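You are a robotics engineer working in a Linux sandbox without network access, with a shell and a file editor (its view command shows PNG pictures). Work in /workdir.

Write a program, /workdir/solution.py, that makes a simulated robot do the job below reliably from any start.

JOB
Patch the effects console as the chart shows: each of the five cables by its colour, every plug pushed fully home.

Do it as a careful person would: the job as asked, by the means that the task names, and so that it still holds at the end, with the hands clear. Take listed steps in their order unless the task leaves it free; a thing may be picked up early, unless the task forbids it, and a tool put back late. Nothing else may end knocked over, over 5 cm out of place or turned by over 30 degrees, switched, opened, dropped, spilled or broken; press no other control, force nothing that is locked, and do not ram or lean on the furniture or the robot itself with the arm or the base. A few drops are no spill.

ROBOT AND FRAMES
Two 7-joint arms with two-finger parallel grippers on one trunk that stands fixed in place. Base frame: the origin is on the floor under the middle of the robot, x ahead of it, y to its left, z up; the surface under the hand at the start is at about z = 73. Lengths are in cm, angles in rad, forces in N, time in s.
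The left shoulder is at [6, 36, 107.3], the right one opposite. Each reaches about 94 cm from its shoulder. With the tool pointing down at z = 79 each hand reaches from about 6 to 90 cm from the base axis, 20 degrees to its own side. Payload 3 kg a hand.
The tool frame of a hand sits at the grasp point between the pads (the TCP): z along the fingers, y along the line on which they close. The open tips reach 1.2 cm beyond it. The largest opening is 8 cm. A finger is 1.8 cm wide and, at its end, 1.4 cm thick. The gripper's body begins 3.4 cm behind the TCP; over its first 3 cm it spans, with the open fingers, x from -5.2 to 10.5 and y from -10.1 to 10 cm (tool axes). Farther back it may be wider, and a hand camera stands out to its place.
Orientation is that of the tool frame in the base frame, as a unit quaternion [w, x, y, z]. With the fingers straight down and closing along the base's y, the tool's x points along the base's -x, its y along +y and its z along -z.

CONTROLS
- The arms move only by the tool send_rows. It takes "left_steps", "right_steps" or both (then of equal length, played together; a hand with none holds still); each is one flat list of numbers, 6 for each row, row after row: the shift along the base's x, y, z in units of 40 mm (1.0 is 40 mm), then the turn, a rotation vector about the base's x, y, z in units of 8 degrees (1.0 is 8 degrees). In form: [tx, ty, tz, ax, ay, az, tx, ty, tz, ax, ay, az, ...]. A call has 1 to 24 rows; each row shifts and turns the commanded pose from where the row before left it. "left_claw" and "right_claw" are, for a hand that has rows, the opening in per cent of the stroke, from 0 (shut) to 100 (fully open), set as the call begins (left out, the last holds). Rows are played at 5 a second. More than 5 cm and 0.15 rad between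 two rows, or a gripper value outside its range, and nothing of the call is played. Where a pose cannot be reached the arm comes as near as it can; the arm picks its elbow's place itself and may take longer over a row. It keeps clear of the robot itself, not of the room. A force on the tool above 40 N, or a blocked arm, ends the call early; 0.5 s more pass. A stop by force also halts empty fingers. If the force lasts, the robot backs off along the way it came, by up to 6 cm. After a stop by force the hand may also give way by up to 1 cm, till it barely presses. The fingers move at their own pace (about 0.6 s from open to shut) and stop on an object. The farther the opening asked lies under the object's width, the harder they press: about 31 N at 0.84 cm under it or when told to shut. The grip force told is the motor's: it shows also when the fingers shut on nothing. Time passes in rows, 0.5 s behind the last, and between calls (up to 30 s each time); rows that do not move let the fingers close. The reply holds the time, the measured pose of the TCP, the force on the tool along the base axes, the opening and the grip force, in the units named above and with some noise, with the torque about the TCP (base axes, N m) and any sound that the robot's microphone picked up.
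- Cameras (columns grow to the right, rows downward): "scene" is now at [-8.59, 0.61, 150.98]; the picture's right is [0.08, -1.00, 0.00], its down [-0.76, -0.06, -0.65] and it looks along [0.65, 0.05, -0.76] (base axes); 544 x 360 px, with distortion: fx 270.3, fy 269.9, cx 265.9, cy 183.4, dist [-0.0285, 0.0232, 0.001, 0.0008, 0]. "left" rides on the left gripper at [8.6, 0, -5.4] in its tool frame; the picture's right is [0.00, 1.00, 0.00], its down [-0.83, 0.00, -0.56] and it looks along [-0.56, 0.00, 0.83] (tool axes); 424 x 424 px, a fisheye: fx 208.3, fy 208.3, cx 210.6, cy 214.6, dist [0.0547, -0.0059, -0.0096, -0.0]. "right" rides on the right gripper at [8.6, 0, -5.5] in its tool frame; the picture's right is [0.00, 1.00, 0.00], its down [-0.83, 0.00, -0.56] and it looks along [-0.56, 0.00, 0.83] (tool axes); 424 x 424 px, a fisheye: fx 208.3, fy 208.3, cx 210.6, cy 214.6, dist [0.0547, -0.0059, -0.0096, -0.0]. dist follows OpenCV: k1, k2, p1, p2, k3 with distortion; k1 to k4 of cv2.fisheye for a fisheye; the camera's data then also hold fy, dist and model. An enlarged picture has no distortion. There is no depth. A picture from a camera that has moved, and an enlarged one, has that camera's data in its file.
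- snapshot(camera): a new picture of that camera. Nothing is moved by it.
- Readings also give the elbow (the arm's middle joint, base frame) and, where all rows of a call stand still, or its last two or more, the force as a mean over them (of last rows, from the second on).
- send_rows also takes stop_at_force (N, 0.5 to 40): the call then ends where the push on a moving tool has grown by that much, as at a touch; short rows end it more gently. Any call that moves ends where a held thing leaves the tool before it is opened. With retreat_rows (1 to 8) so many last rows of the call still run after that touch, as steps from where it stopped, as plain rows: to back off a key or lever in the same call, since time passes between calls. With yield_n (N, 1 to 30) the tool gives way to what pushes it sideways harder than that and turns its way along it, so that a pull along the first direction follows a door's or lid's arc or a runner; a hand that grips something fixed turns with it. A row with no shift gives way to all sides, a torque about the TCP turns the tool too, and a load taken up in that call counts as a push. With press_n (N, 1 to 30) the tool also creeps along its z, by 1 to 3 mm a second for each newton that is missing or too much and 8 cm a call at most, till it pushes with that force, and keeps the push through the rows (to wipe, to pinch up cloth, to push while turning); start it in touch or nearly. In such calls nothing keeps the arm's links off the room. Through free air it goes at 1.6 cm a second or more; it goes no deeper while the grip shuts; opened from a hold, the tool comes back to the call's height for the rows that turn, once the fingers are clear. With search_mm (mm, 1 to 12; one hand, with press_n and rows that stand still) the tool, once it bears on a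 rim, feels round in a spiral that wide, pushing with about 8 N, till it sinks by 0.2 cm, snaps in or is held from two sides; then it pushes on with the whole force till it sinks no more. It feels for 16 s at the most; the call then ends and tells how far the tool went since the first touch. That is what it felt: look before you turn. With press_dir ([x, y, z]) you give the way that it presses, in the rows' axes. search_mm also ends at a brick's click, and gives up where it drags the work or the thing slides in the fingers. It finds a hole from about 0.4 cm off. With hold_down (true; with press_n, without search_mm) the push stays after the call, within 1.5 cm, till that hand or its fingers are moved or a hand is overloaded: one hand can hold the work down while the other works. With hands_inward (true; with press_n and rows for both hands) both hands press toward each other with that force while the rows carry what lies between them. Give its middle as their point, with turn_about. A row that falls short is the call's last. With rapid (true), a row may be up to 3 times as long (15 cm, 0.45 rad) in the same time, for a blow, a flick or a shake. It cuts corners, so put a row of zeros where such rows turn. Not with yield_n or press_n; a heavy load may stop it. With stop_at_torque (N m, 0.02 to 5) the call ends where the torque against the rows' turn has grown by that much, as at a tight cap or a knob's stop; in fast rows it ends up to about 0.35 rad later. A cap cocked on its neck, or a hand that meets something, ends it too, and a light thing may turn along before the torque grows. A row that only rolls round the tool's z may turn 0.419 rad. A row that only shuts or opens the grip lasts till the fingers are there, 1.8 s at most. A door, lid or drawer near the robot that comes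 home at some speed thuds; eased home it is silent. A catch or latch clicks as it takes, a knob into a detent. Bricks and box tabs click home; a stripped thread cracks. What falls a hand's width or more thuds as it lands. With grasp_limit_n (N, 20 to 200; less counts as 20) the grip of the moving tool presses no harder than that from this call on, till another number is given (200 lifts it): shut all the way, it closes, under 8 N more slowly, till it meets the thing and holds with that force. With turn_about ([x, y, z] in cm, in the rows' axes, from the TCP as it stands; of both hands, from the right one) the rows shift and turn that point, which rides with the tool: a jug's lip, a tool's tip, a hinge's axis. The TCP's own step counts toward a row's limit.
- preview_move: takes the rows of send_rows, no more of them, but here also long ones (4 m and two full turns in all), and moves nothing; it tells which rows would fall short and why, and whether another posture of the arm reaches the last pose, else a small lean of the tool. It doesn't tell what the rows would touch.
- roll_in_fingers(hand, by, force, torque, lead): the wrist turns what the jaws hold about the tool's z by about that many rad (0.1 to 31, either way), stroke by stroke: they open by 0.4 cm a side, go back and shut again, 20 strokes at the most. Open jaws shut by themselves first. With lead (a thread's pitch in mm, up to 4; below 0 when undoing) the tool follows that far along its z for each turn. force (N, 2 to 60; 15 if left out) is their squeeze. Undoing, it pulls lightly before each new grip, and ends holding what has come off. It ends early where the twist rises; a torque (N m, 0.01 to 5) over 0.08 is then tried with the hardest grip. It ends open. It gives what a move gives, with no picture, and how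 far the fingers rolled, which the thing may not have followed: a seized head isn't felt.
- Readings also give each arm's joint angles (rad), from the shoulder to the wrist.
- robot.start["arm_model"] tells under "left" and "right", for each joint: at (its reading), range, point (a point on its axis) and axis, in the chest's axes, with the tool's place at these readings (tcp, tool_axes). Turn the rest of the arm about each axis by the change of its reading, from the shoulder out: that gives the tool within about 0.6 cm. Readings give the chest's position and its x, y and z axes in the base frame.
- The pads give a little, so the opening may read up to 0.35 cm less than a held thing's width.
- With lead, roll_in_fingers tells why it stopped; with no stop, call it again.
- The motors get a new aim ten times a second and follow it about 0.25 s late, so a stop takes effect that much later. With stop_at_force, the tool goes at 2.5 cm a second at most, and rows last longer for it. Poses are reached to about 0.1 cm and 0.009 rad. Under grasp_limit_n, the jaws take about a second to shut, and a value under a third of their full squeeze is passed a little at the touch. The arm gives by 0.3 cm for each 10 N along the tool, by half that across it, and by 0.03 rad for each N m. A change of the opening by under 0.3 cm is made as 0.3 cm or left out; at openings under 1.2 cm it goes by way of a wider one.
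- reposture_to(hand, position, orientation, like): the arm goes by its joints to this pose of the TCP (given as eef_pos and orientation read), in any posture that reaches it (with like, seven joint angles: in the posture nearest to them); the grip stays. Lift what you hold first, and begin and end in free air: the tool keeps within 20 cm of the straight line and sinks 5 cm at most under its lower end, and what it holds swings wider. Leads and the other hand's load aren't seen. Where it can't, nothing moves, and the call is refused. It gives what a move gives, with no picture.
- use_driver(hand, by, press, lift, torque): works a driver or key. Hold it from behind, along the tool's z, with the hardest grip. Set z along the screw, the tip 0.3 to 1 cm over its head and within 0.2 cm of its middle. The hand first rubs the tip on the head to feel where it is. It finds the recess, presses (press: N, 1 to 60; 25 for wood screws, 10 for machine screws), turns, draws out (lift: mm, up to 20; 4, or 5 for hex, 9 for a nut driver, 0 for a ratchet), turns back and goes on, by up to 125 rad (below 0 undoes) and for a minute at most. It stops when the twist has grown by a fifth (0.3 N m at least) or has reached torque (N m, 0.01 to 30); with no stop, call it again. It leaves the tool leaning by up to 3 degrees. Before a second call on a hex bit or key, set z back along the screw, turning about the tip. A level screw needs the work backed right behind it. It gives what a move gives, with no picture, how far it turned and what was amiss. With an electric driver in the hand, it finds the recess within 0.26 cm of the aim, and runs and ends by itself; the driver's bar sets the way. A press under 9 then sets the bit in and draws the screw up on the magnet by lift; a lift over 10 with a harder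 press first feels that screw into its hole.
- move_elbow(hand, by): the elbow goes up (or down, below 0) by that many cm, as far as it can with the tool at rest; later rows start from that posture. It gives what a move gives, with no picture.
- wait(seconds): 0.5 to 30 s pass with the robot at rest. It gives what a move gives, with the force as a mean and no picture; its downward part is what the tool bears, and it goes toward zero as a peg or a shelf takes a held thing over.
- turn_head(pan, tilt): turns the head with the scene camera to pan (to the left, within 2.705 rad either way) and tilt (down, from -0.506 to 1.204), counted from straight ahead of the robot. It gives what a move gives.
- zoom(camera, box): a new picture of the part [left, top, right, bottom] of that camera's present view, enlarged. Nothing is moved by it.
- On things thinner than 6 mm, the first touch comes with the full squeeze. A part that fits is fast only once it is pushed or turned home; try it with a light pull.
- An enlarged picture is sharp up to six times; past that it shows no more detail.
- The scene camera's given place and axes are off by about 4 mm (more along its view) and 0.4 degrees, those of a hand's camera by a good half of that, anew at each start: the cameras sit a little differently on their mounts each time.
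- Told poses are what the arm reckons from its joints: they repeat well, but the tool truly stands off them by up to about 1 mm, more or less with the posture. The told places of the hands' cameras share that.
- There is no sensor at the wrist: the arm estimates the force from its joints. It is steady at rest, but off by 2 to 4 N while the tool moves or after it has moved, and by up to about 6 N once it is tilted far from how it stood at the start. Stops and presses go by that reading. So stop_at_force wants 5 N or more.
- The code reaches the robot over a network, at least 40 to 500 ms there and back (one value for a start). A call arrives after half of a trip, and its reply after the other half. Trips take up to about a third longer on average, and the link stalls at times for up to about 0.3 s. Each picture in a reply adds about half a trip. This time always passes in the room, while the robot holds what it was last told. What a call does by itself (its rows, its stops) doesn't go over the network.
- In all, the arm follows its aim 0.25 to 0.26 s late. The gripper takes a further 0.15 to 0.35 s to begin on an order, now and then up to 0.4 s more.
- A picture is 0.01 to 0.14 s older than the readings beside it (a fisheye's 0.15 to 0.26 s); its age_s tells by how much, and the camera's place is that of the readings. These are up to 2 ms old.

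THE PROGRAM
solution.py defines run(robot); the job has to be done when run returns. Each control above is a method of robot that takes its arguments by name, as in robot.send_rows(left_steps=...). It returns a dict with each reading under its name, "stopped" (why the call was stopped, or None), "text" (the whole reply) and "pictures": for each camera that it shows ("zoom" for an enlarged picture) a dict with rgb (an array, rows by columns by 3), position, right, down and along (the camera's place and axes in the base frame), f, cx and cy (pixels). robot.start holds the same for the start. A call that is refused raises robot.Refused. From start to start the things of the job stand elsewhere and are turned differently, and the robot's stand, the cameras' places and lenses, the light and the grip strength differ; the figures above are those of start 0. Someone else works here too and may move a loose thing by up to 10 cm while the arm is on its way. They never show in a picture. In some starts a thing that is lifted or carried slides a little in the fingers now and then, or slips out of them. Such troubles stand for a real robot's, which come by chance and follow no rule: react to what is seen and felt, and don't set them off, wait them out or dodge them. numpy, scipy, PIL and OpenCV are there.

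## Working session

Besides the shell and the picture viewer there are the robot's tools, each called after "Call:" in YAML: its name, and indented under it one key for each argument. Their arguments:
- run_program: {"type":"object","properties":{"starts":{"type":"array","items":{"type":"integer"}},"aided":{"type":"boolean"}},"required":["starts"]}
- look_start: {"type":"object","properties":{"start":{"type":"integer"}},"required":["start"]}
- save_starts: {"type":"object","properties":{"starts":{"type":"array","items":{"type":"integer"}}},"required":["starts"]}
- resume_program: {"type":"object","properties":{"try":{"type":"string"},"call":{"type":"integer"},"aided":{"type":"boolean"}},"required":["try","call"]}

Start 0 reads:
time_s: 0.0
left_eef_pos: [51.47, 27.03, 101.29]
left_orientation: [0.0, 0.0, 1.0, 0.0]
left_contact_force: [0.0, 0.0, 0.0]
left_ft_torque: [0.0, 0.0, 0.0]
left_width: 7.99
left_finger_force: 0.0
left_joint angles: [0.108, -0.176, 0.087, 2.431, 0.019, 0.887, 0.18]
left_elbow: [8.4, 34.98, 139.91]
right_eef_pos: [51.41, -17.78, 102.28]
right_orientation: [0.0, 0.0, 1.0, 0.0]
right_contact_force: [0.0, 0.0, 0.0]
right_ft_torque: [0.0, 0.0, 0.0]
right_width: 7.99
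right_finger_force: 0.0
right_joint angles: [0.283, -0.117, 0.098, 2.335, 0.014, 0.922, 0.37]
right_elbow: [10.09, -34.01, 139.6]
chest position: [0.0, 0.01, 107.29]
chest axes: [[1.0, 0.0004, 0.0], [-0.0004, 1.0, 0.0], [0.0, 0.0, 1.0]]
head pan, tilt: [0.08, 0.864]
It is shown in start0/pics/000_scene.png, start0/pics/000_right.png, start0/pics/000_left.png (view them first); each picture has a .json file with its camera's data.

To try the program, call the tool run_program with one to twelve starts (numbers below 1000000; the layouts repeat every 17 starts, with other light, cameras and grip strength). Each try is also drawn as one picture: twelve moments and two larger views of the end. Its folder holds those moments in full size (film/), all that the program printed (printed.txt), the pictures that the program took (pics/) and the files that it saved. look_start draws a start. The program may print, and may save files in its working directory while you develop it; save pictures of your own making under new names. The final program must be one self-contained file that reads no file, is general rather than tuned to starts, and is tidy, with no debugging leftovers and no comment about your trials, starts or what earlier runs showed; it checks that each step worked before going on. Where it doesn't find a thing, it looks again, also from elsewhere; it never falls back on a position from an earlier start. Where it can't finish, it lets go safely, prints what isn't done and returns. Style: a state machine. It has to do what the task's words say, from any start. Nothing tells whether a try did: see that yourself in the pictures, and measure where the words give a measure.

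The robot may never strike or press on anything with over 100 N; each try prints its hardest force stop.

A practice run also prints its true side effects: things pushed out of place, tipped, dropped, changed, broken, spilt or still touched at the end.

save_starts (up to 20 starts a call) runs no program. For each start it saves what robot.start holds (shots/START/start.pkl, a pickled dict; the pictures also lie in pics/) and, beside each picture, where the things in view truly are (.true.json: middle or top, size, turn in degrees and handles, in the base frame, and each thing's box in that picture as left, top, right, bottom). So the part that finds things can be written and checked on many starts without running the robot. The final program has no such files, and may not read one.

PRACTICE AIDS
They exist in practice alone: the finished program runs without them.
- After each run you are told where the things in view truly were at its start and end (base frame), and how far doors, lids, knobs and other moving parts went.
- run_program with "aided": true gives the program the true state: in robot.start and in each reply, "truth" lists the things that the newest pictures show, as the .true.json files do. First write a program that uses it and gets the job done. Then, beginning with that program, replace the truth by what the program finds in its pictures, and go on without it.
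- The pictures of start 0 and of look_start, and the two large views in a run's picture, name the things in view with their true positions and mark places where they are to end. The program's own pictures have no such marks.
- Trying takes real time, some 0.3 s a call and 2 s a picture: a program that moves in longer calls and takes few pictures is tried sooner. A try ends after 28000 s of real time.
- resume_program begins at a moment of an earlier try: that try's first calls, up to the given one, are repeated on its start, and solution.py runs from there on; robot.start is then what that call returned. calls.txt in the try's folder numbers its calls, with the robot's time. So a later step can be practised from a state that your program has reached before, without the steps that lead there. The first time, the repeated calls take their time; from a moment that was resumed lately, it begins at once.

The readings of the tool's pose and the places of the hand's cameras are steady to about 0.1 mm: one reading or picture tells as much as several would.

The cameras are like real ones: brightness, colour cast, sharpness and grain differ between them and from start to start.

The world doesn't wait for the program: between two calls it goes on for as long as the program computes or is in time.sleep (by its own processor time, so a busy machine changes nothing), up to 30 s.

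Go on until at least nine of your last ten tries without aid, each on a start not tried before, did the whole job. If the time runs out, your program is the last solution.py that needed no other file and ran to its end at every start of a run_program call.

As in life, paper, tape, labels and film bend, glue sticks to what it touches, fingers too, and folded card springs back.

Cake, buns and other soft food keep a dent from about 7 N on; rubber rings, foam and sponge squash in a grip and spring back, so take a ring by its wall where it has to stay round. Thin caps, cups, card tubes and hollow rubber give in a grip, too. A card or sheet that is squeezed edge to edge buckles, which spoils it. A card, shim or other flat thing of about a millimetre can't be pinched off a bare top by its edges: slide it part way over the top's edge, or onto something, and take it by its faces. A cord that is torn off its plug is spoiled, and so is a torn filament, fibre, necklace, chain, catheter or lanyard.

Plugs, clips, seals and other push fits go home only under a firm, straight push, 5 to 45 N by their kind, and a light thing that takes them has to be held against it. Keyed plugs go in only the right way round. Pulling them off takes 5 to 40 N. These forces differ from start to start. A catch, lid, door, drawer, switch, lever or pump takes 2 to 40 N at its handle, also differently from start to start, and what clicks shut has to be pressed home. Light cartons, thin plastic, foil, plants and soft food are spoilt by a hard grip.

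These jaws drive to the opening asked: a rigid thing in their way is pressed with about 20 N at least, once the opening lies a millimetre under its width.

```bash
cd /workdir; ls -laR . | head -50; cat start0/pics/*.json; nproc; free -g; python3 -c "import cv2, numpy, scipy; print(cv2.__version__, numpy.__version__, scipy.__version__)"
```

```text
.:
total 16
drwxr-xr-x  4 agent agent 4096 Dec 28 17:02 .
drwxr-xr-x 22 root  root  4096 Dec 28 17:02 ..
drwxr-xr-x  2 agent agent 4096 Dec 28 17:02 pics
drwxr-xr-x  3 agent agent 4096 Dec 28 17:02 start0

./pics:
total 8
drwxr-xr-x 2 agent agent 4096 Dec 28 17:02 .
drwxr-xr-x 4 agent agent 4096 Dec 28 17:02 ..

./start0:
total 12
drwxr-xr-x 3 agent agent 4096 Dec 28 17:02 .
drwxr-xr-x 4 agent agent 4096 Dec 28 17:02 ..
drwxr-xr-x 2 agent agent 4096 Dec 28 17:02 pics

./start0/pics:
total 904
drwxr-xr-x 2 agent agent   4096 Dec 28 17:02 .
drwxr-xr-x 3 agent agent   4096 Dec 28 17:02 ..
-rw-r--r-- 1 agent agent    268 Jan  1  1970 000_left.json
-rw-r--r-- 1 agent agent 268470 Jan  1  1970 000_left.png
-rw-r--r-- 1 agent agent    269 Jan  1  1970 000_right.json
-rw-r--r-- 1 agent agent 296769 Jan  1  1970 000_right.png
-rw-r--r-- 1 agent agent    272 Jan  1  1970 000_scene.json
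-rw-r--r-- 1 agent agent 335686 Jan  1  1970 000_scene.png
{"position": [42.9, 27.07, 106.78], "right": [-0.0009, 1.0, -0.0019], "down": [0.8267, 0.0017, 0.5627], "along": [0.5627, -0.001, -0.8267], "f": 208.3, "cx": 210.6, "cy": 214.6, "fy": 208.3, "dist": [0.0547, -0.0059, -0.0096, -0.0], "model": "fisheye", "age_s": 0.183}{"position": [42.92, -17.79, 107.69], "right": [-0.0008, 1.0, -0.0015], "down": [0.827, 0.0015, 0.5623], "along": [0.5623, -0.0008, -0.827], "f": 208.3, "cx": 210.6, "cy": 214.6, "fy": 208.3, "dist": [0.0547, -0.0059, -0.0096, -0.0], "model": "fisheye", "age_s": 0.188}{"position": [-8.59, 0.61, 150.98], "right": [0.0797, -0.9968, 0.0], "down": [-0.7581, -0.0606, -0.6493], "along": [0.6473, 0.0518, -0.7605], "f": 270.3, "cx": 265.9, "cy": 183.4, "fy": 269.9, "dist": [-0.0285, 0.0232, 0.001, 0.0008, 0], "model": "radial", "age_s": 0.028}2
               total        used        free      shared  buff/cache   available
Mem:               3           0           3           0           0           3
Swap:              0           0           0
4.12.0 2.3.5 1.16.1
```

View /workdir/start0/pics/000_scene.png

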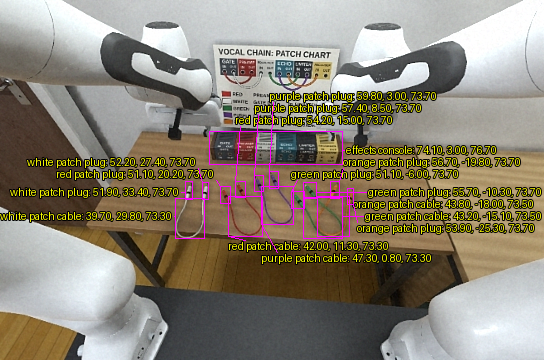

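View /workdir/start0/pics/000_right.png

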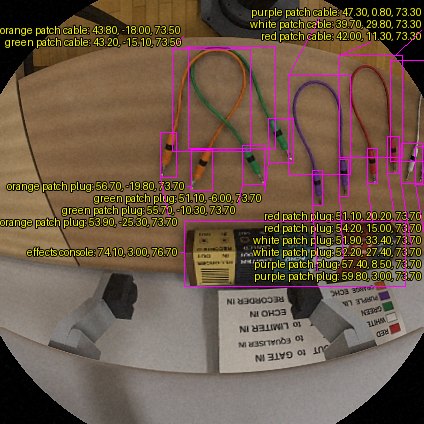

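View /workdir/start0/pics/000_left.png

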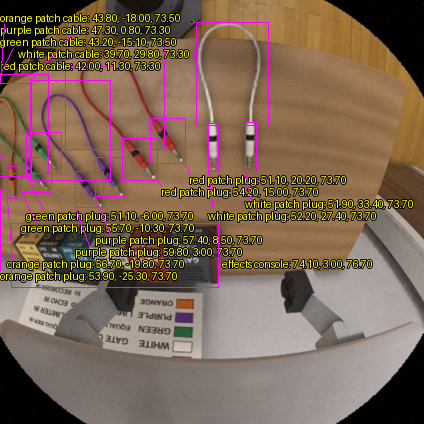

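Call:
save_starts:
  starts: [0,1,2,3,4,5,6,7,8,9,10,11,12,13,14,15,16]

```text
shots/0: start.pkl, pics/000_scene.true.json, pics/000_right.true.json, pics/000_left.true.json
shots/1: start.pkl, pics/000_scene.true.json, pics/000_right.true.json, pics/000_left.true.json
shots/2: start.pkl, pics/000_scene.true.json, pics/000_right.true.json, pics/000_left.true.json
shots/3: start.pkl, pics/000_scene.true.json, pics/000_right.true.json, pics/000_left.true.json
shots/4: start.pkl, pics/000_scene.true.json, pics/000_right.true.json, pics/000_left.true.json
shots/5: start.pkl, pics/000_scene.true.json, pics/000_right.true.json, pics/000_left.true.json
shots/6: start.pkl, pics/000_scene.true.json, pics/000_right.true.json, pics/000_left.true.json
shots/7: start.pkl, pics/000_scene.true.json, pics/000_right.true.json, pics/000_left.true.json
shots/8: start.pkl, pics/000_scene.true.json, pics/000_right.true.json, pics/000_left.true.json
shots/9: start.pkl, pics/000_scene.true.json, pics/000_right.true.json, pics/000_left.true.json
shots/10: start.pkl, pics/000_scene.true.json, pics/000_right.true.json, pics/000_left.true.json
shots/11: start.pkl, pics/000_scene.true.json, pics/000_right.true.json, pics/000_left.true.json
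shots/12: start.pkl, pics/000_scene.true.json, pics/000_right.true.json, pics/000_left.true.json
shots/13: start.pkl, pics/000_scene.true.json, pics/000_right.true.json, pics/000_left.true.json
shots/14: start.pkl, pics/000_scene.true.json, pics/000_right.true.json, pics/000_left.true.json
shots/15: start.pkl, pics/000_scene.true.json, pics/000_right.true.json, pics/000_left.true.json
shots/16: start.pkl, pics/000_scene.true.json, pics/000_right.true.json, pics/000_left.true.json
```

```bash
cd /workdir; ls shots/0 shots/0/pics; cat shots/0/pics/000_scene.true.json; python3 -c "
import pickle
d=pickle.load(open('shots/0/start.pkl','rb'))
for k,v in d.items():
    if k=='pictures':
        for c,p in v.items(): print(c,{a:(b if a!='rgb' else b.shape) for a,b in p.items()})
    else: print(k,v)
"
```

```text
shots/0:
pics
start.pkl

shots/0/pics:
000_left.json
000_left.png
000_left.true.json
000_right.json
000_right.png
000_right.true.json
000_scene.json
000_scene.png
000_scene.true.json
{"time_s": 0.0, "things": [{"name": "red patch cable", "centre": [42.0, 11.3, 73.3], "corners": [[35.4, 10.3, 73.2], [38.0, 6.0, 73.2], [50.6, 12.9, 73.7], [47.6, 18.1, 73.7]], "top_z": 73.7, "box": [228, 196, 262, 236]}, {"name": "red patch plug", "centre": [51.1, 20.2, 73.7], "size": [1.4, 1.4, 8.2], "yaw": -59.0, "tilt": 90, "foot_top_z": [73.0, 74.4], "box": [220, 186, 230, 203]}, {"name": "red patch plug", "centre": [54.2, 15.0, 73.7], "size": [1.4, 1.4, 8.2], "yaw": -59.0, "tilt": 90, "foot_top_z": [73.0, 74.4], "box": [235, 181, 245, 197]}, {"name": "white patch cable", "centre": [39.7, 29.8, 73.3], "corners": [[33.4, 31.9, 73.2], [33.7, 26.9, 73.2], [48.1, 27.2, 73.7], [47.8, 33.2, 73.7]], "top_z": 73.7, "box": [175, 198, 204, 238]}, {"name": "white patch plug", "centre": [51.9,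 33.4, 73.7], "size": [1.4, 1.4, 8.2], "yaw": -87.0, "tilt": 90, "foot_top_z": [73.0, 74.4], "box": [185, 181, 192, 199]}, {"name": "white patch plug", "centre": [52.2, 27.4, 73.7], "size": [1.4, 1.4, 8.2], "yaw": -87.0, "tilt": 90, "foot_top_z": [73.0, 74.4], "box": [202, 182, 208, 199]}, {"name": "green patch cable", "centre": [43.2, -15.1, 73.5], "corners": [[36.5, -17.2, 73.3], [40.1, -20.7, 73.3], [52.2, -12.4, 73.9], [47.7, -8.3, 73.7]], "top_z": 73.9, "box": [303, 197, 342, 238]}, {"name": "green patch plug", "centre": [51.1, -6.0, 73.7], "size": [1.4, 1.4, 8.2], "yaw": -56.0, "tilt": 90, "foot_top_z": [73.0, 74.4], "box": [291, 191, 304, 208]}, {"name": "green patch plug", "centre": [55.7, -10.3, 73.7], "size": [1.4, 1.4, 8.2], "yaw": -59.0, "tilt": 88, "foot_top_z": [72.9, 74.6], "box": [303, 182, 316, 198]}, {"name": "purple patch cable", "centre": [47.3, 0.8, 73.3], "corners": [[40.6, 0.6, 73.2], [42.6, -4.0, 73.2], [56.0, 1.4, 73.7], [53.6, 6.9, 73.7]], "top_z": 73.7, "box": [261, 186, 293, 224]}, {"name": "purple patch plug", "centre": [57.4, 8.5, 73.7], "size": [1.4, 1.4, 8.2], "yaw": -66.0, "tilt": 90, "foot_top_z": [73.0, 74.4], "box": [254, 175, 263, 191]}, {"name": "purple patch plug", "centre": [59.8, 3.0, 73.7], "size": [1.4, 1.4, 8.2], "yaw": -66.0, "tilt": 90, "foot_top_z": [73.0, 74.4], "box": [269, 171, 278, 188]}, {"name": "orange patch cable", "centre": [43.8, -18.0, 73.5], "corners": [[37.1, -17.8, 73.7], [50.0, -23.9, 73.7], [52.9, -18.2, 73.7], [39.3, -13.2, 73.4]], "top_z": 73.8, "box": [317, 196, 349, 236]}, {"name": "orange patch plug", "centre": [56.7, -19.8, 73.7], "size": [1.4, 1.4, 8.2], "yaw": -113.0, "tilt": 90, "foot_top_z": [73.0, 74.4], "box": [330, 181, 339, 198]}, {"name": "orange patch plug", "centre": [53.9, -25.3, 73.7], "size":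 [1.4, 1.4, 8.2], "yaw": -109.0, "tilt": 90, "foot_top_z": [73.0, 74.4], "box": [347, 188, 353, 204]}, {"name": "effects console", "centre": [74.1, 3.0, 76.7], "size": [51.2, 10.4, 7.4], "yaw": -88.0, "tilt": 0, "foot_top_z": [73.0, 80.4], "box": [209, 131, 342, 164]}]}stopped None
text time_s: 0.0
left_eef_pos: [51.47, 27.03, 101.29]
left_orientation: [0.0, 0.0, 1.0, 0.0]
left_contact_force: [0.0, 0.0, 0.0]
left_ft_torque: [0.0, 0.0, 0.0]
left_width: 7.99
left_finger_force: 0.0
left_joint angles: [0.108, -0.176, 0.087, 2.431, 0.019, 0.887, 0.18]
left_elbow: [8.4, 34.98, 139.91]
right_eef_pos: [51.41, -17.78, 102.28]
right_orientation: [0.0, 0.0, 1.0, 0.0]
right_contact_force: [0.0, 0.0, 0.0]
right_ft_torque: [0.0, 0.0, 0.0]
right_width: 7.99
right_finger_force: 0.0
right_joint angles: [0.283, -0.117, 0.098, 2.335, 0.014, 0.922, 0.37]
right_elbow: [10.09, -34.01, 139.6]
chest position: [0.0, 0.01, 107.29]
chest axes: [[1.0, 0.0004, 0.0], [-0.0004, 1.0, 0.0], [0.0, 0.0, 1.0]]
head pan, tilt: [0.08, 0.864]
time_s 0.0
left_eef_pos [51.47, 27.03, 101.29]
left_orientation [0.0, 0.0, 1.0, 0.0]
left_contact_force [0.0, 0.0, 0.0]
left_ft_torque [0.0, 0.0, 0.0]
left_width 7.99
left_finger_force 0.0
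left_joint angles [0.108, -0.176, 0.087, 2.431, 0.019, 0.887, 0.18]
left_elbow [8.4, 34.98, 139.91]
right_eef_pos [51.41, -17.78, 102.28]
right_orientation [0.0, 0.0, 1.0, 0.0]
right_contact_force [0.0, 0.0, 0.0]
right_ft_torque [0.0, 0.0, 0.0]
right_width 7.99
right_finger_force 0.0
right_joint angles [0.283, -0.117, 0.098, 2.335, 0.014, 0.922, 0.37]
right_elbow [10.09, -34.01, 139.6]
chest position [0.0, 0.01, 107.29]
chest axes [[1.0, 0.0004, 0.0], [-0.0004, 1.0, 0.0], [0.0, 0.0, 1.0]]
head pan, tilt [0.08, 0.864]
scene {'position': array([ -8.59,   0.61, 150.98]), 'right': array([ 0.0797, -0.9968,  0.    ]), 'down': array([-0.7581, -0.0606, -0.6493]), 'along': array([ 0.6473,  0.0518, -0.7605]), 'f': 270.3, 'cx': 265.9, 'cy': 183.4, 'fy': 269.9, 'dist': array([-0.0285,  0.0232,  0.001 ,  0.0008,  0.    ]), 'model': 'radial', 'age_s': 0.028, 'rgb': (360, 544, 3)}
right {'position': array([ 42.92, -17.79, 107.69]), 'right': array([-8.0e-04,  1.0e+00, -1.5e-03]), 'down': array([0.827 , 0.0015, 0.5623]), 'along': array([ 5.623e-01, -8.000e-04, -8.270e-01]), 'f': 208.3, 'cx': 210.6, 'cy': 214.6, 'fy': 208.3, 'dist': array([ 0.0547, -0.0059, -0.0096, -0.    ]), 'model': 'fisheye', 'age_s': 0.188, 'rgb': (424, 424, 3)}
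left {'position': array([ 42.9 ,  27.07, 106.78]), 'right': array([-9.0e-04,  1.0e+00, -1.9e-03]), 'down': array([0.8267, 0.0017, 0.5627]), 'along': array([ 0.5627, -0.001 , -0.8267]), 'f': 208.3, 'cx': 210.6, 'cy': 214.6, 'fy': 208.3, 'dist': array([ 0.0547, -0.0059, -0.0096, -0.    ]), 'model': 'fisheye', 'age_s': 0.183, 'rgb': (424, 424, 3)}
arm_model {'left': {'at': [0.10734, -0.17698, 0.08674, 2.43124, 0.0199, 0.88593, 0.18047], 'range': [[-2.86234, 2.86234], [-1.72788, 1.72788], [-2.86234, 2.86234], [0.10472, 3.03687], [-2.86234, 2.86234], [-0.57596, 3.12414], [-3.64774, 2.07694]], 'point': [[6.0, 36.0, 0.0], [6.0, 36.0, 0.0], [0.47, 36.6, 31.11], [8.44, 35.02, 32.55], [42.81, 28.59, 14.68], [42.81, 28.59, 14.68], [51.48, 27.01, 3.98]], 'axis': [[0.0, 0.0, -1.0], [0.1071, 0.9942, 0.0], [0.175, -0.0189, -0.9844], [0.1915, 0.9814, 0.0152], [-0.7624, 0.139, 0.632], [0.1791, 0.9838, -0.0002], [-0.0006, 0.0004, 1.0]], 'slides': [False, False, False, False, False, False, False], 'tcp': [51.48, 27.0, -6.02], 'tool_axes': [[-1.0, -0.0005, -0.0006], [-0.0005, 1.0, -0.0004], [0.0006, -0.0004, -1.0]]}, 'right': {'at': [0.28274, -0.11641, 0.09704, 2.3356, 0.01414, 0.92223, 0.37053], 'range': [[-2.86234, 2.86234], [-1.72788, 1.72788], [-2.86234, 2.86234], [0.10472, 3.03687], [-2.86234, 2.86234], [-0.57596, 3.12414], [-3.64774, 2.07694]], 'point': [[6.0, -36.0, 0.0], [6.0, -36.0, 0.0], [2.48, -37.02, 31.39], [10.08, -33.98, 32.34], [43.21, -20.98, 15.71], [43.21, -20.98, 15.71], [51.41, -17.8, 5.0]], 'axis': [[0.0, 0.0, 1.0], [-0.279, 0.9603, 0.0], [-0.1115, -0.0324, 0.9932], [-0.3702, 0.9289, -0.0113], [0.7426, 0.2886, -0.6043], [-0.3622, 0.9321, 0.0], [-0.0002, -0.0001, -1.0]], 'slides': [False, False, False, False, False, False, False], 'tcp': [51.4, -17.8, -5.0], 'tool_axes':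 [[-1.0, -0.0001, 0.0002], [-0.0001, 1.0, -0.0001], [-0.0002, -0.0001, -1.0]]}}
```

```bash
cd /workdir; mkdir -p dev; cat > dev/m.py <<'E'
import pickle, numpy as np, cv2
from PIL import Image
ims=[]
for s in range(17):
    d=pickle.load(open(f'shots/{s}/start.pkl','rb'))
    ims.append(d['pictures']['scene']['rgb'])
    p=d['pictures']['scene']
    print(s,d['left_eef_pos'],d['right_eef_pos'],d['chest position'],d['head pan, tilt'],p['position'],p['f'],d['pictures']['left']['f'],d['pictures']['left']['rgb'].shape)
for k in range(3):
    sub=ims[k*6:k*6+6]
    while len(sub)<6: sub.append(ims[0]*0)
    sub=[cv2.resize(i[20:270,120:440],None,fx=2,fy=2,interpolation=cv2.INTER_CUBIC) for i in sub]
    Image.fromarray(np.vstack([np.hstack(sub[:3]),np.hstack(sub[3:])])).save(f'dev/m{k}.png')
import json
for s in range(17):
    t=json.load(open(f'shots/{s}/pics/000_scene.true.json'))['things']
    print(s)
    for x in t:
        if 'cable' not in x['name']: print('   ',x['name'],x['centre'],x['size'],x['yaw'],x['tilt'])
E
python3 dev/m.py
```

```text
0 [51.47, 27.03, 101.29] [51.41, -17.78, 102.28] [0.0, 0.01, 107.29] [0.08, 0.864] [ -8.59   0.61 150.98] 270.3 208.3 (424, 424, 3)
1 [44.13, 29.29, 102.48] [57.8, -11.35, 104.97] [0.0, -0.01, 107.31] [0.115, 0.848] [ -8.54   0.91 151.12] 213.4 208.3 (424, 424, 3)
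2 [51.5, 11.58, 102.03] [44.5, -26.19, 106.43] [0.0, -0.01, 107.3] [-0.143, 0.855] [ -8.61  -1.12 151.05] 277.6 208.3 (424, 424, 3)
3 [50.72, 15.13, 110.58] [43.05, -31.77, 108.86] [-0.01, 0.01, 107.32] [-0.045, 0.808] [ -8.31  -0.38 151.43] 266.7 208.3 (424, 424, 3)
4 [59.32, 32.11, 101.67] [61.68, -26.16, 108.06] [-0.01, 0.01, 107.3] [0.019, 0.826] [-8.3800e+00  1.5000e-01  1.5129e+02] 286.7 208.3 (424, 424, 3)
5 [51.53, 30.07, 106.1] [55.6, -14.46, 102.43] [0.01, 0.02, 107.29] [0.101, 0.785] [ -8.23   0.82 151.61] 236.5 208.3 (424, 424, 3)
6 [67.36, 16.86, 106.89] [45.45, -33.28, 106.62] [0.01, 0.0, 107.3] [-0.145, 0.834] [ -8.51  -1.16 151.22] 288.6 208.3 (424, 424, 3)
7 [49.81, 25.75, 105.78] [57.58, -22.26, 103.91] [-0.01, 0.01, 107.31] [-0.169, 0.878] [ -8.76  -1.31 150.87] 261.6 208.3 (424, 424, 3)
8 [66.58, 21.16, 108.78] [55.53, -17.43, 102.03] [0.0, -0.0, 107.29] [-0.065, 0.85] [ -8.51  -0.51 151.1 ] 252.7 208.3 (424, 424, 3)
9 [50.21, 18.9, 106.25] [48.75, -31.61, 100.99] [0.01, -0.02, 107.29] [-0.01, 0.869] [-8.6100e+00 -8.0000e-02  1.5095e+02] 256.5 208.3 (424, 424, 3)
10 [58.31, 27.29, 99.95] [65.43, -24.13, 104.64] [0.01, -0.01, 107.3] [0.126, 0.841] [ -8.5    0.99 151.16] 263.4 208.3 (424, 424, 3)
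11 [51.78, 19.91, 101.47] [48.45, -20.79, 105.54] [0.0, -0.01, 107.29] [-0.061, 0.876] [ -8.66  -0.47 150.89] 250.5 208.3 (424, 424, 3)
12 [55.94, 33.44, 102.11] [57.87, -12.35, 110.09] [-0.0, -0.01, 107.32] [0.206, 0.878] [ -8.81   1.58 150.88] 232.1 208.3 (424, 424, 3)
13 [54.77, 32.32, 110.59] [57.94, -20.29, 105.21] [-0.0, 0.02, 107.3] [0.127, 0.855] [ -8.59   1.   151.05] 240.4 208.3 (424, 424, 3)
14 [54.5, 25.42, 100.14] [57.41, -19.24, 107.34] [0.01, 0.01, 107.31] [0.023, 0.84] [ -8.44   0.18 151.18] 277.1 208.3 (424, 424, 3)
15 [57.98, 31.81, 106.79] [60.11, -11.93, 105.35] [0.01, -0.0, 107.31] [0.113, 0.78] [ -8.21   0.93 151.66] 287.6 208.3 (424, 424, 3)
16 [62.73, 24.06, 106.32] [56.93, -25.55, 102.39] [-0.01, 0.0, 107.31] [-0.14, 0.866] [ -8.66  -1.09 150.97] 248.2 208.3 (424, 424, 3)
0
    red patch plug [51.1, 20.2, 73.7] [1.4, 1.4, 8.2] -59.0 90
    red patch plug [54.2, 15.0, 73.7] [1.4, 1.4, 8.2] -59.0 90
    white patch plug [51.9, 33.4, 73.7] [1.4, 1.4, 8.2] -87.0 90
    white patch plug [52.2, 27.4, 73.7] [1.4, 1.4, 8.2] -87.0 90
    green patch plug [51.1, -6.0, 73.7] [1.4, 1.4, 8.2] -56.0 90
    green patch plug [55.7, -10.3, 73.7] [1.4, 1.4, 8.2] -59.0 88
    purple patch plug [57.4, 8.5, 73.7] [1.4, 1.4, 8.2] -66.0 90
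    purple patch plug [59.8, 3.0, 73.7] [1.4, 1.4, 8.2] -66.0 90
    orange patch plug [56.7, -19.8, 73.7] [1.4, 1.4, 8.2] -113.0 90
    orange patch plug [53.9, -25.3, 73.7] [1.4, 1.4, 8.2] -109.0 90
    effects console [74.1, 3.0, 76.7] [51.2, 10.4, 7.4] -88.0 0
1
    red patch plug [57.5, 28.0, 73.7] [1.4, 1.4, 8.2] -101.0 90
    red patch plug [56.3, 22.1, 73.7] [1.4, 1.4, 8.2] -101.0 90
    white patch plug [59.5, 41.7, 73.7] [1.4, 1.4, 8.2] -98.0 90
    white patch plug [58.6, 35.8, 73.7] [1.4, 1.4, 8.2] -98.0 90
    green patch plug [58.4, 1.4, 73.7] [1.4, 1.4, 8.2] -89.0 88
    green patch plug [58.7, -4.5, 73.7] [1.4, 1.4, 8.2] -87.0 90
    purple patch plug [55.6, 14.6, 73.7] [1.4, 1.4, 8.2] -58.0 90
    purple patch plug [58.7, 9.6, 73.7] [1.4, 1.4, 8.2] -58.0 90
    orange patch plug [71.1, -21.5, 73.7] [1.4, 1.4, 8.2] -80.0 90
    orange patch plug [72.1, -27.5, 73.7] [1.4, 1.4, 8.2] -80.0 90
    effects console [71.3, 8.3, 76.7] [51.2, 10.4, 7.4] -88.0 0
2
    red patch plug [56.1, 7.7, 73.7] [1.4, 1.4, 8.2] -83.0 90
    red patch plug [56.9, 1.7, 73.7] [1.4, 1.4, 8.2] -83.0 90
    white patch plug [59.3, 19.3, 73.7] [1.4, 1.4, 8.2] -85.0 90
    white patch plug [59.8, 13.3, 73.7] [1.4, 1.4, 8.2] -84.0 90
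    green patch plug [57.9, -23.6, 73.7] [1.4, 1.4, 8.2] -86.0 90
    green patch plug [58.3, -29.5, 73.7] [1.4, 1.4, 8.2] -86.0 90
    purple patch plug [57.2, -8.7, 73.7] [1.4, 1.4, 8.2] -87.0 90
    purple patch plug [57.5, -14.7, 73.7] [1.4, 1.4, 8.2] -87.0 90
    orange patch plug [56.8, -37.3, 73.7] [1.4, 1.4, 8.2] -79.0 90
    orange patch plug [57.9, -43.2, 73.7] [1.4, 1.4, 8.2] -79.0 90
    effects console [71.3, -11.3, 76.7] [51.2, 10.4, 7.4] -89.0 0
3
    red patch plug [67.7, 3.3, 73.7] [1.4, 1.4, 8.2] -79.0 90
    red patch plug [68.4, -3.0, 73.7] [1.4, 1.4, 8.2] -81.0 90
    white patch plug [81.9, 25.4, 73.7] [1.4, 1.4, 8.2] -91.0 90
    white patch plug [81.8, 19.4, 73.7] [1.4, 1.4, 8.2] -91.0 90
    green patch plug [67.6, -21.0, 73.7] [1.4, 1.4, 8.2] -99.0 90
    green patch plug [66.7, -27.0, 73.7] [1.4, 1.4, 8.2] -99.0 90
    purple patch plug [68.3, -6.5, 73.7] [1.4, 1.4, 8.2] -92.0 88
    purple patch plug [68.6, -13.0, 73.7] [1.4, 1.4, 8.2] -93.0 90
    orange patch plug [63.1, -34.9, 73.7] [1.4, 1.4, 8.2] -107.0 90
    orange patch plug [61.3, -40.7, 73.7] [1.4, 1.4, 8.2] -107.0 90
4
    red patch plug [60.3, 21.3, 73.7] [1.4, 1.4, 8.2] -90.0 90
    red patch plug [60.3, 15.3, 73.7] [1.4, 1.4, 8.2] -90.0 90
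    white patch plug [58.1, 35.4, 73.7] [1.4, 1.4, 8.2] -71.0 90
    white patch plug [60.1, 29.7, 73.7] [1.4, 1.4, 8.2] -71.0 90
    green patch plug [61.0, -3.8, 73.7] [1.4, 1.4, 8.2] -100.0 88
    green patch plug [59.8, -9.5, 73.7] [1.4, 1.4, 8.2] -101.0 90
    purple patch plug [63.6, 7.6, 73.7] [1.4, 1.4, 8.2] -81.0 90
    purple patch plug [64.4, 1.7, 73.7] [1.4, 1.4, 8.2] -79.0 90
    orange patch plug [65.8, -24.1, 73.7] [1.4, 1.4, 8.2] -115.0 90
    orange patch plug [63.2, -29.5, 73.7] [1.4, 1.4, 8.2] -115.0 90
    effects console [77.8, 2.7, 76.7] [51.2, 10.4, 7.4] -89.0 0
5
    red patch plug [68.9, 20.1, 73.7] [1.4, 1.4, 8.2] -108.0 90
    red patch plug [67.1, 14.4, 73.7] [1.4, 1.4, 8.2] -108.0 90
    white patch plug [80.6, 39.3, 73.7] [1.4, 1.4, 8.2] -100.0 90
    white patch plug [79.5, 33.4, 73.7] [1.4, 1.4, 8.2] -100.0 90
    green patch plug [66.7, -6.0, 73.7] [1.4, 1.4, 8.2] -73.0 90
    green patch plug [68.5, -11.8, 73.7] [1.4, 1.4, 8.2] -73.0 90
    purple patch plug [67.0, 8.9, 73.7] [1.4, 1.4, 8.2] -88.0 90
    purple patch plug [67.1, 2.9, 73.7] [1.4, 1.4, 8.2] -88.0 90
    orange patch plug [76.0, -24.6, 73.7] [1.4, 1.4, 8.2] -99.0 90
    orange patch plug [75.1, -30.6, 73.7] [1.4, 1.4, 8.2] -99.0 90
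    effects console [80.8, 4.1, 76.7] [51.2, 10.4, 7.4] -92.0 0
6
    red patch plug [60.8, 4.7, 73.7] [1.4, 1.4, 8.2] -74.0 90
    red patch plug [62.5, -1.1, 73.7] [1.4, 1.4, 8.2] -74.0 90
    white patch plug [58.6, 18.6, 73.7] [1.4, 1.4, 8.2] -83.0 90
    white patch plug [59.3, 12.6, 73.7] [1.4, 1.4, 8.2] -83.0 90
    green patch plug [57.3, -21.5, 73.7] [1.4, 1.4, 8.2] -64.0 90
    green patch plug [59.9, -26.9, 73.7] [1.4, 1.4, 8.2] -64.0 90
    purple patch plug [59.9, -10.6, 73.7] [1.4, 1.4, 8.2] -92.0 90
    purple patch plug [59.7, -16.6, 73.7] [1.4, 1.4, 8.2] -92.0 90
    orange patch plug [73.7, -39.9, 73.7] [1.4, 1.4, 8.2] -129.0 90
    orange patch plug [69.9, -44.6, 73.7] [1.4, 1.4, 8.2] -129.0 90
    effects console [78.4, -5.8, 76.7] [51.2, 10.4, 7.4] -96.0 0
7
    red patch plug [59.5, 14.7, 73.7] [1.4, 1.4, 8.2] -95.0 90
    red patch plug [59.0, 8.8, 73.7] [1.4, 1.4, 8.2] -95.0 90
    white patch plug [64.9, 27.4, 73.7] [1.4, 1.4, 8.2] -61.0 90
    white patch plug [67.7, 22.1, 73.7] [1.4, 1.4, 8.2] -61.0 90
    green patch plug [65.8, -10.1, 73.7] [1.4, 1.4, 8.2] -78.0 90
    green patch plug [67.0, -16.0, 73.7] [1.4, 1.4, 8.2] -78.0 90
    purple patch plug [63.0, 3.5, 73.7] [1.4, 1.4, 8.2] -67.0 90
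    purple patch plug [65.3, -2.0, 73.7] [1.4, 1.4, 8.2] -67.0 90
    orange patch plug [57.6, -23.1, 73.7] [1.4, 1.4, 8.2] -64.0 90
    orange patch plug [60.3, -28.5, 73.7] [1.4, 1.4, 8.2] -64.0 90
    effects console [79.5, -3.0, 76.7] [51.2, 10.4, 7.4] -92.0 0
8
    red patch plug [57.3, 15.4, 73.7] [1.4, 1.4, 8.2] -79.0 90
    red patch plug [58.5, 9.5, 73.7] [1.4, 1.4, 8.2] -79.0 90
    white patch plug [67.1, 33.1, 73.7] [1.4, 1.4, 8.2] -116.0 90
    white patch plug [64.5, 27.7, 73.7] [1.4, 1.4, 8.2] -116.0 90
    green patch plug [62.2, -8.8, 73.7] [1.4, 1.4, 8.2] -71.0 90
    green patch plug [64.2, -14.5, 73.7] [1.4, 1.4, 8.2] -71.0 90
    purple patch plug [66.9, 3.0, 73.7] [1.4, 1.4, 8.2] -73.0 90
    purple patch plug [68.6, -2.7, 73.7] [1.4, 1.4, 8.2] -73.0 90
    orange patch plug [65.4, -25.8, 73.7] [1.4, 1.4, 8.2] -61.0 90
    orange patch plug [68.4, -31.0, 73.7] [1.4, 1.4, 8.2] -61.0 90
    effects console [80.3, 1.7, 76.7] [51.2, 10.4, 7.4] -90.0 0
9
    red patch plug [56.2, 9.8, 73.7] [1.4, 1.4, 8.2] -93.0 90
    red patch plug [55.9, 3.8, 73.7] [1.4, 1.4, 8.2] -93.0 90
    white patch plug [58.4, 20.7, 73.7] [1.4, 1.4, 8.2] -95.0 90
    white patch plug [57.9, 14.8, 73.7] [1.4, 1.4, 8.2] -95.0 90
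    green patch plug [53.5, -13.4, 73.7] [1.4, 1.4, 8.2] -94.0 90
    green patch plug [53.0, -19.4, 73.7] [1.4, 1.4, 8.2] -94.0 90
    purple patch plug [60.4, -2.5, 73.7] [1.4, 1.4, 8.2] -128.0 90
    purple patch plug [56.7, -7.3, 73.7] [1.4, 1.4, 8.2] -127.0 90
    orange patch plug [54.6, -28.9, 73.7] [1.4, 1.4, 8.2] -102.0 90
    orange patch plug [53.3, -34.7, 73.7] [1.4, 1.4, 8.2] -102.0 90
    effects console [75.1, -2.6, 76.7] [51.2, 10.4, 7.4] -85.0 0
10
    red patch plug [64.4, 19.3, 73.7] [1.4, 1.4, 8.2] -82.0 90
    red patch plug [65.2, 13.3, 73.7] [1.4, 1.4, 8.2] -82.0 90
    white patch plug [60.6, 32.5, 73.7] [1.4, 1.4, 8.2] -120.0 90
    white patch plug [57.6, 27.3, 73.7] [1.4, 1.4, 8.2] -120.0 90
    green patch plug [64.9, -5.7, 73.7] [1.4, 1.4, 8.2] -87.0 90
    green patch plug [65.2, -11.7, 73.7] [1.4, 1.4, 8.2] -87.0 90
    purple patch plug [58.0, 7.5, 73.7] [1.4, 1.4, 8.2] -68.0 90
    purple patch plug [60.2, 1.9, 73.7] [1.4, 1.4, 8.2] -68.0 90
    orange patch plug [68.4, -22.9, 73.7] [1.4, 1.4, 8.2] -108.0 90
    orange patch plug [66.6, -28.6, 73.7] [1.4, 1.4, 8.2] -107.0 90
    effects console [77.6, 7.5, 76.7] [51.2, 10.4, 7.4] -88.0 0
11
    red patch plug [53.8, 13.7, 73.7] [1.4, 1.4, 8.2] -100.0 90
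    red patch plug [52.7, 7.8, 73.7] [1.4, 1.4, 8.2] -100.0 90
    white patch plug [67.0, 34.4, 73.7] [1.4, 1.4, 8.2] -118.0 90
    white patch plug [64.1, 29.1, 73.7] [1.4, 1.4, 8.2] -118.0 90
    green patch plug [53.9, -11.9, 73.7] [1.4, 1.4, 8.2] -89.0 90
    green patch plug [54.0, -17.9, 73.7] [1.4, 1.4, 8.2] -89.0 90
    purple patch plug [54.4, 3.1, 73.7] [1.4, 1.4, 8.2] -90.0 90
    purple patch plug [54.3, -2.9, 73.7] [1.4, 1.4, 8.2] -90.0 90
    orange patch plug [68.9, -30.9, 73.7] [1.4, 1.4, 8.2] -68.0 90
    orange patch plug [71.2, -36.4, 73.7] [1.4, 1.4, 8.2] -68.0 90
    effects console [76.4, 2.3, 76.7] [51.2, 10.4, 7.4] -89.0 0
12
    red patch plug [52.8, 24.6, 73.7] [1.4, 1.4, 8.2] -85.0 90
    red patch plug [53.3, 18.6, 73.7] [1.4, 1.4, 8.2] -85.0 90
    white patch plug [55.8, 37.8, 73.7] [1.4, 1.4, 8.2] -110.0 90
    white patch plug [53.7, 32.1, 73.7] [1.4, 1.4, 8.2] -110.0 90
    green patch plug [54.5, -0.9, 73.7] [1.4, 1.4, 8.2] -72.0 90
    green patch plug [56.3, -6.7, 73.7] [1.4, 1.4, 8.2] -72.0 90
    purple patch plug [58.9, 11.4, 73.7] [1.4, 1.4, 8.2] -120.0 90
    purple patch plug [56.0, 6.2, 73.7] [1.4, 1.4, 8.2] -119.0 90
    orange patch plug [58.4, -17.1, 73.7] [1.4, 1.4, 8.2] -79.0 90
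    orange patch plug [59.5, -23.0, 73.7] [1.4, 1.4, 8.2] -79.0 90
    effects console [72.1, 14.0, 76.7] [51.2, 10.4, 7.4] -88.0 0
13
    red patch plug [63.1, 18.9, 73.7] [1.4, 1.4, 8.2] -113.0 88
    red patch plug [60.5, 13.4, 73.7] [1.4, 1.4, 8.2] -110.0 90
    white patch plug [62.5, 31.6, 73.7] [1.4, 1.4, 8.2] -75.0 90
    white patch plug [64.1, 25.8, 73.7] [1.4, 1.4, 8.2] -75.0 90
    green patch plug [60.1, -7.1, 73.7] [1.4, 1.4, 8.2] -65.0 90
    green patch plug [62.9, -12.4, 73.7] [1.4, 1.4, 8.2] -64.0 91
    purple patch plug [59.4, 6.4, 73.7] [1.4, 1.4, 8.2] -54.0 90
    purple patch plug [63.0, 1.6, 73.7] [1.4, 1.4, 8.2] -54.0 90
    orange patch plug [65.4, -19.1, 73.7] [1.4, 1.4, 8.2] -104.0 87
    orange patch plug [61.7, -24.8, 73.7] [1.4, 1.4, 8.2] -105.0 90
    effects console [76.8, 3.9, 76.7] [51.2, 10.4, 7.4] -92.0 0
14
    red patch plug [64.0, 13.0, 73.7] [1.4, 1.4, 8.2] -77.0 90
    red patch plug [65.3, 7.1, 73.7] [1.4, 1.4, 8.2] -76.0 90
    white patch plug [64.5, 26.0, 73.7] [1.4, 1.4, 8.2] -110.0 90
    white patch plug [62.5, 20.4, 73.7] [1.4, 1.4, 8.2] -109.0 90
    green patch plug [56.9, -8.0, 73.7] [1.4, 1.4, 8.2] -83.0 90
    green patch plug [57.0, -14.4, 73.7] [1.4, 1.4, 8.2] -81.0 87
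    purple patch plug [61.3, 2.1, 73.7] [1.4, 1.4, 8.2] -93.0 87
    purple patch plug [61.9, -4.0, 73.7] [1.4, 1.4, 8.2] -92.0 90
    orange patch plug [61.8, -24.6, 73.7] [1.4, 1.4, 8.2] -118.0 90
    orange patch plug [59.0, -30.0, 73.7] [1.4, 1.4, 8.2] -118.0 90
    effects console [78.8, -1.9, 76.7] [51.2, 10.4, 7.4] -86.0 0
15
    red patch plug [67.8, 22.7, 73.7] [1.4, 1.4, 8.2] -109.0 90
    red patch plug [65.8, 17.1, 73.7] [1.4, 1.4, 8.2] -109.0 90
    white patch plug [70.2, 38.9, 73.7] [1.4, 1.4, 8.2] -107.0 90
    white patch plug [68.4, 33.1, 73.7] [1.4, 1.4, 8.2] -107.0 90
    green patch plug [68.4, 2.3, 73.7] [1.4, 1.4, 8.2] -101.0 90
    green patch plug [67.1, -3.6, 73.7] [1.4, 1.4, 8.2] -102.0 90
    purple patch plug [68.8, 12.6, 73.7] [1.4, 1.4, 8.2] -91.0 90
    purple patch plug [69.2, 8.4, 73.7] [1.4, 1.4, 8.2] -83.0 90
    orange patch plug [73.9, -21.3, 73.7] [1.4, 1.4, 8.2] -66.0 90
    orange patch plug [76.3, -26.8, 73.7] [1.4, 1.4, 8.2] -66.0 90
    effects console [82.9, 11.9, 76.7] [51.2, 10.4, 7.4] -88.0 0
16
    red patch plug [57.5, 9.6, 73.7] [1.4, 1.4, 8.2] -98.0 90
    red patch plug [56.7, 3.7, 73.7] [1.4, 1.4, 8.2] -97.0 90
    white patch plug [69.0, 29.2, 73.7] [1.4, 1.4, 8.2] -76.0 90
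    white patch plug [70.5, 23.4, 73.7] [1.4, 1.4, 8.2] -76.0 90
    green patch plug [53.5, -15.7, 73.7] [1.4, 1.4, 8.2] -73.0 90
    green patch plug [55.2, -21.5, 73.7] [1.4, 1.4, 8.2] -73.0 90
    purple patch plug [58.1, -2.0, 73.7] [1.4, 1.4, 8.2] -106.0 90
    purple patch plug [56.4, -7.8, 73.7] [1.4, 1.4, 8.2] -106.0 90
    orange patch plug [57.9, -32.3, 73.7] [1.4, 1.4, 8.2] -94.0 90
    orange patch plug [57.5, -38.2, 73.7] [1.4, 1.4, 8.2] -94.0 90
    effects console [70.6, -6.7, 76.7] [51.2, 10.4, 7.4] -88.0 0
```

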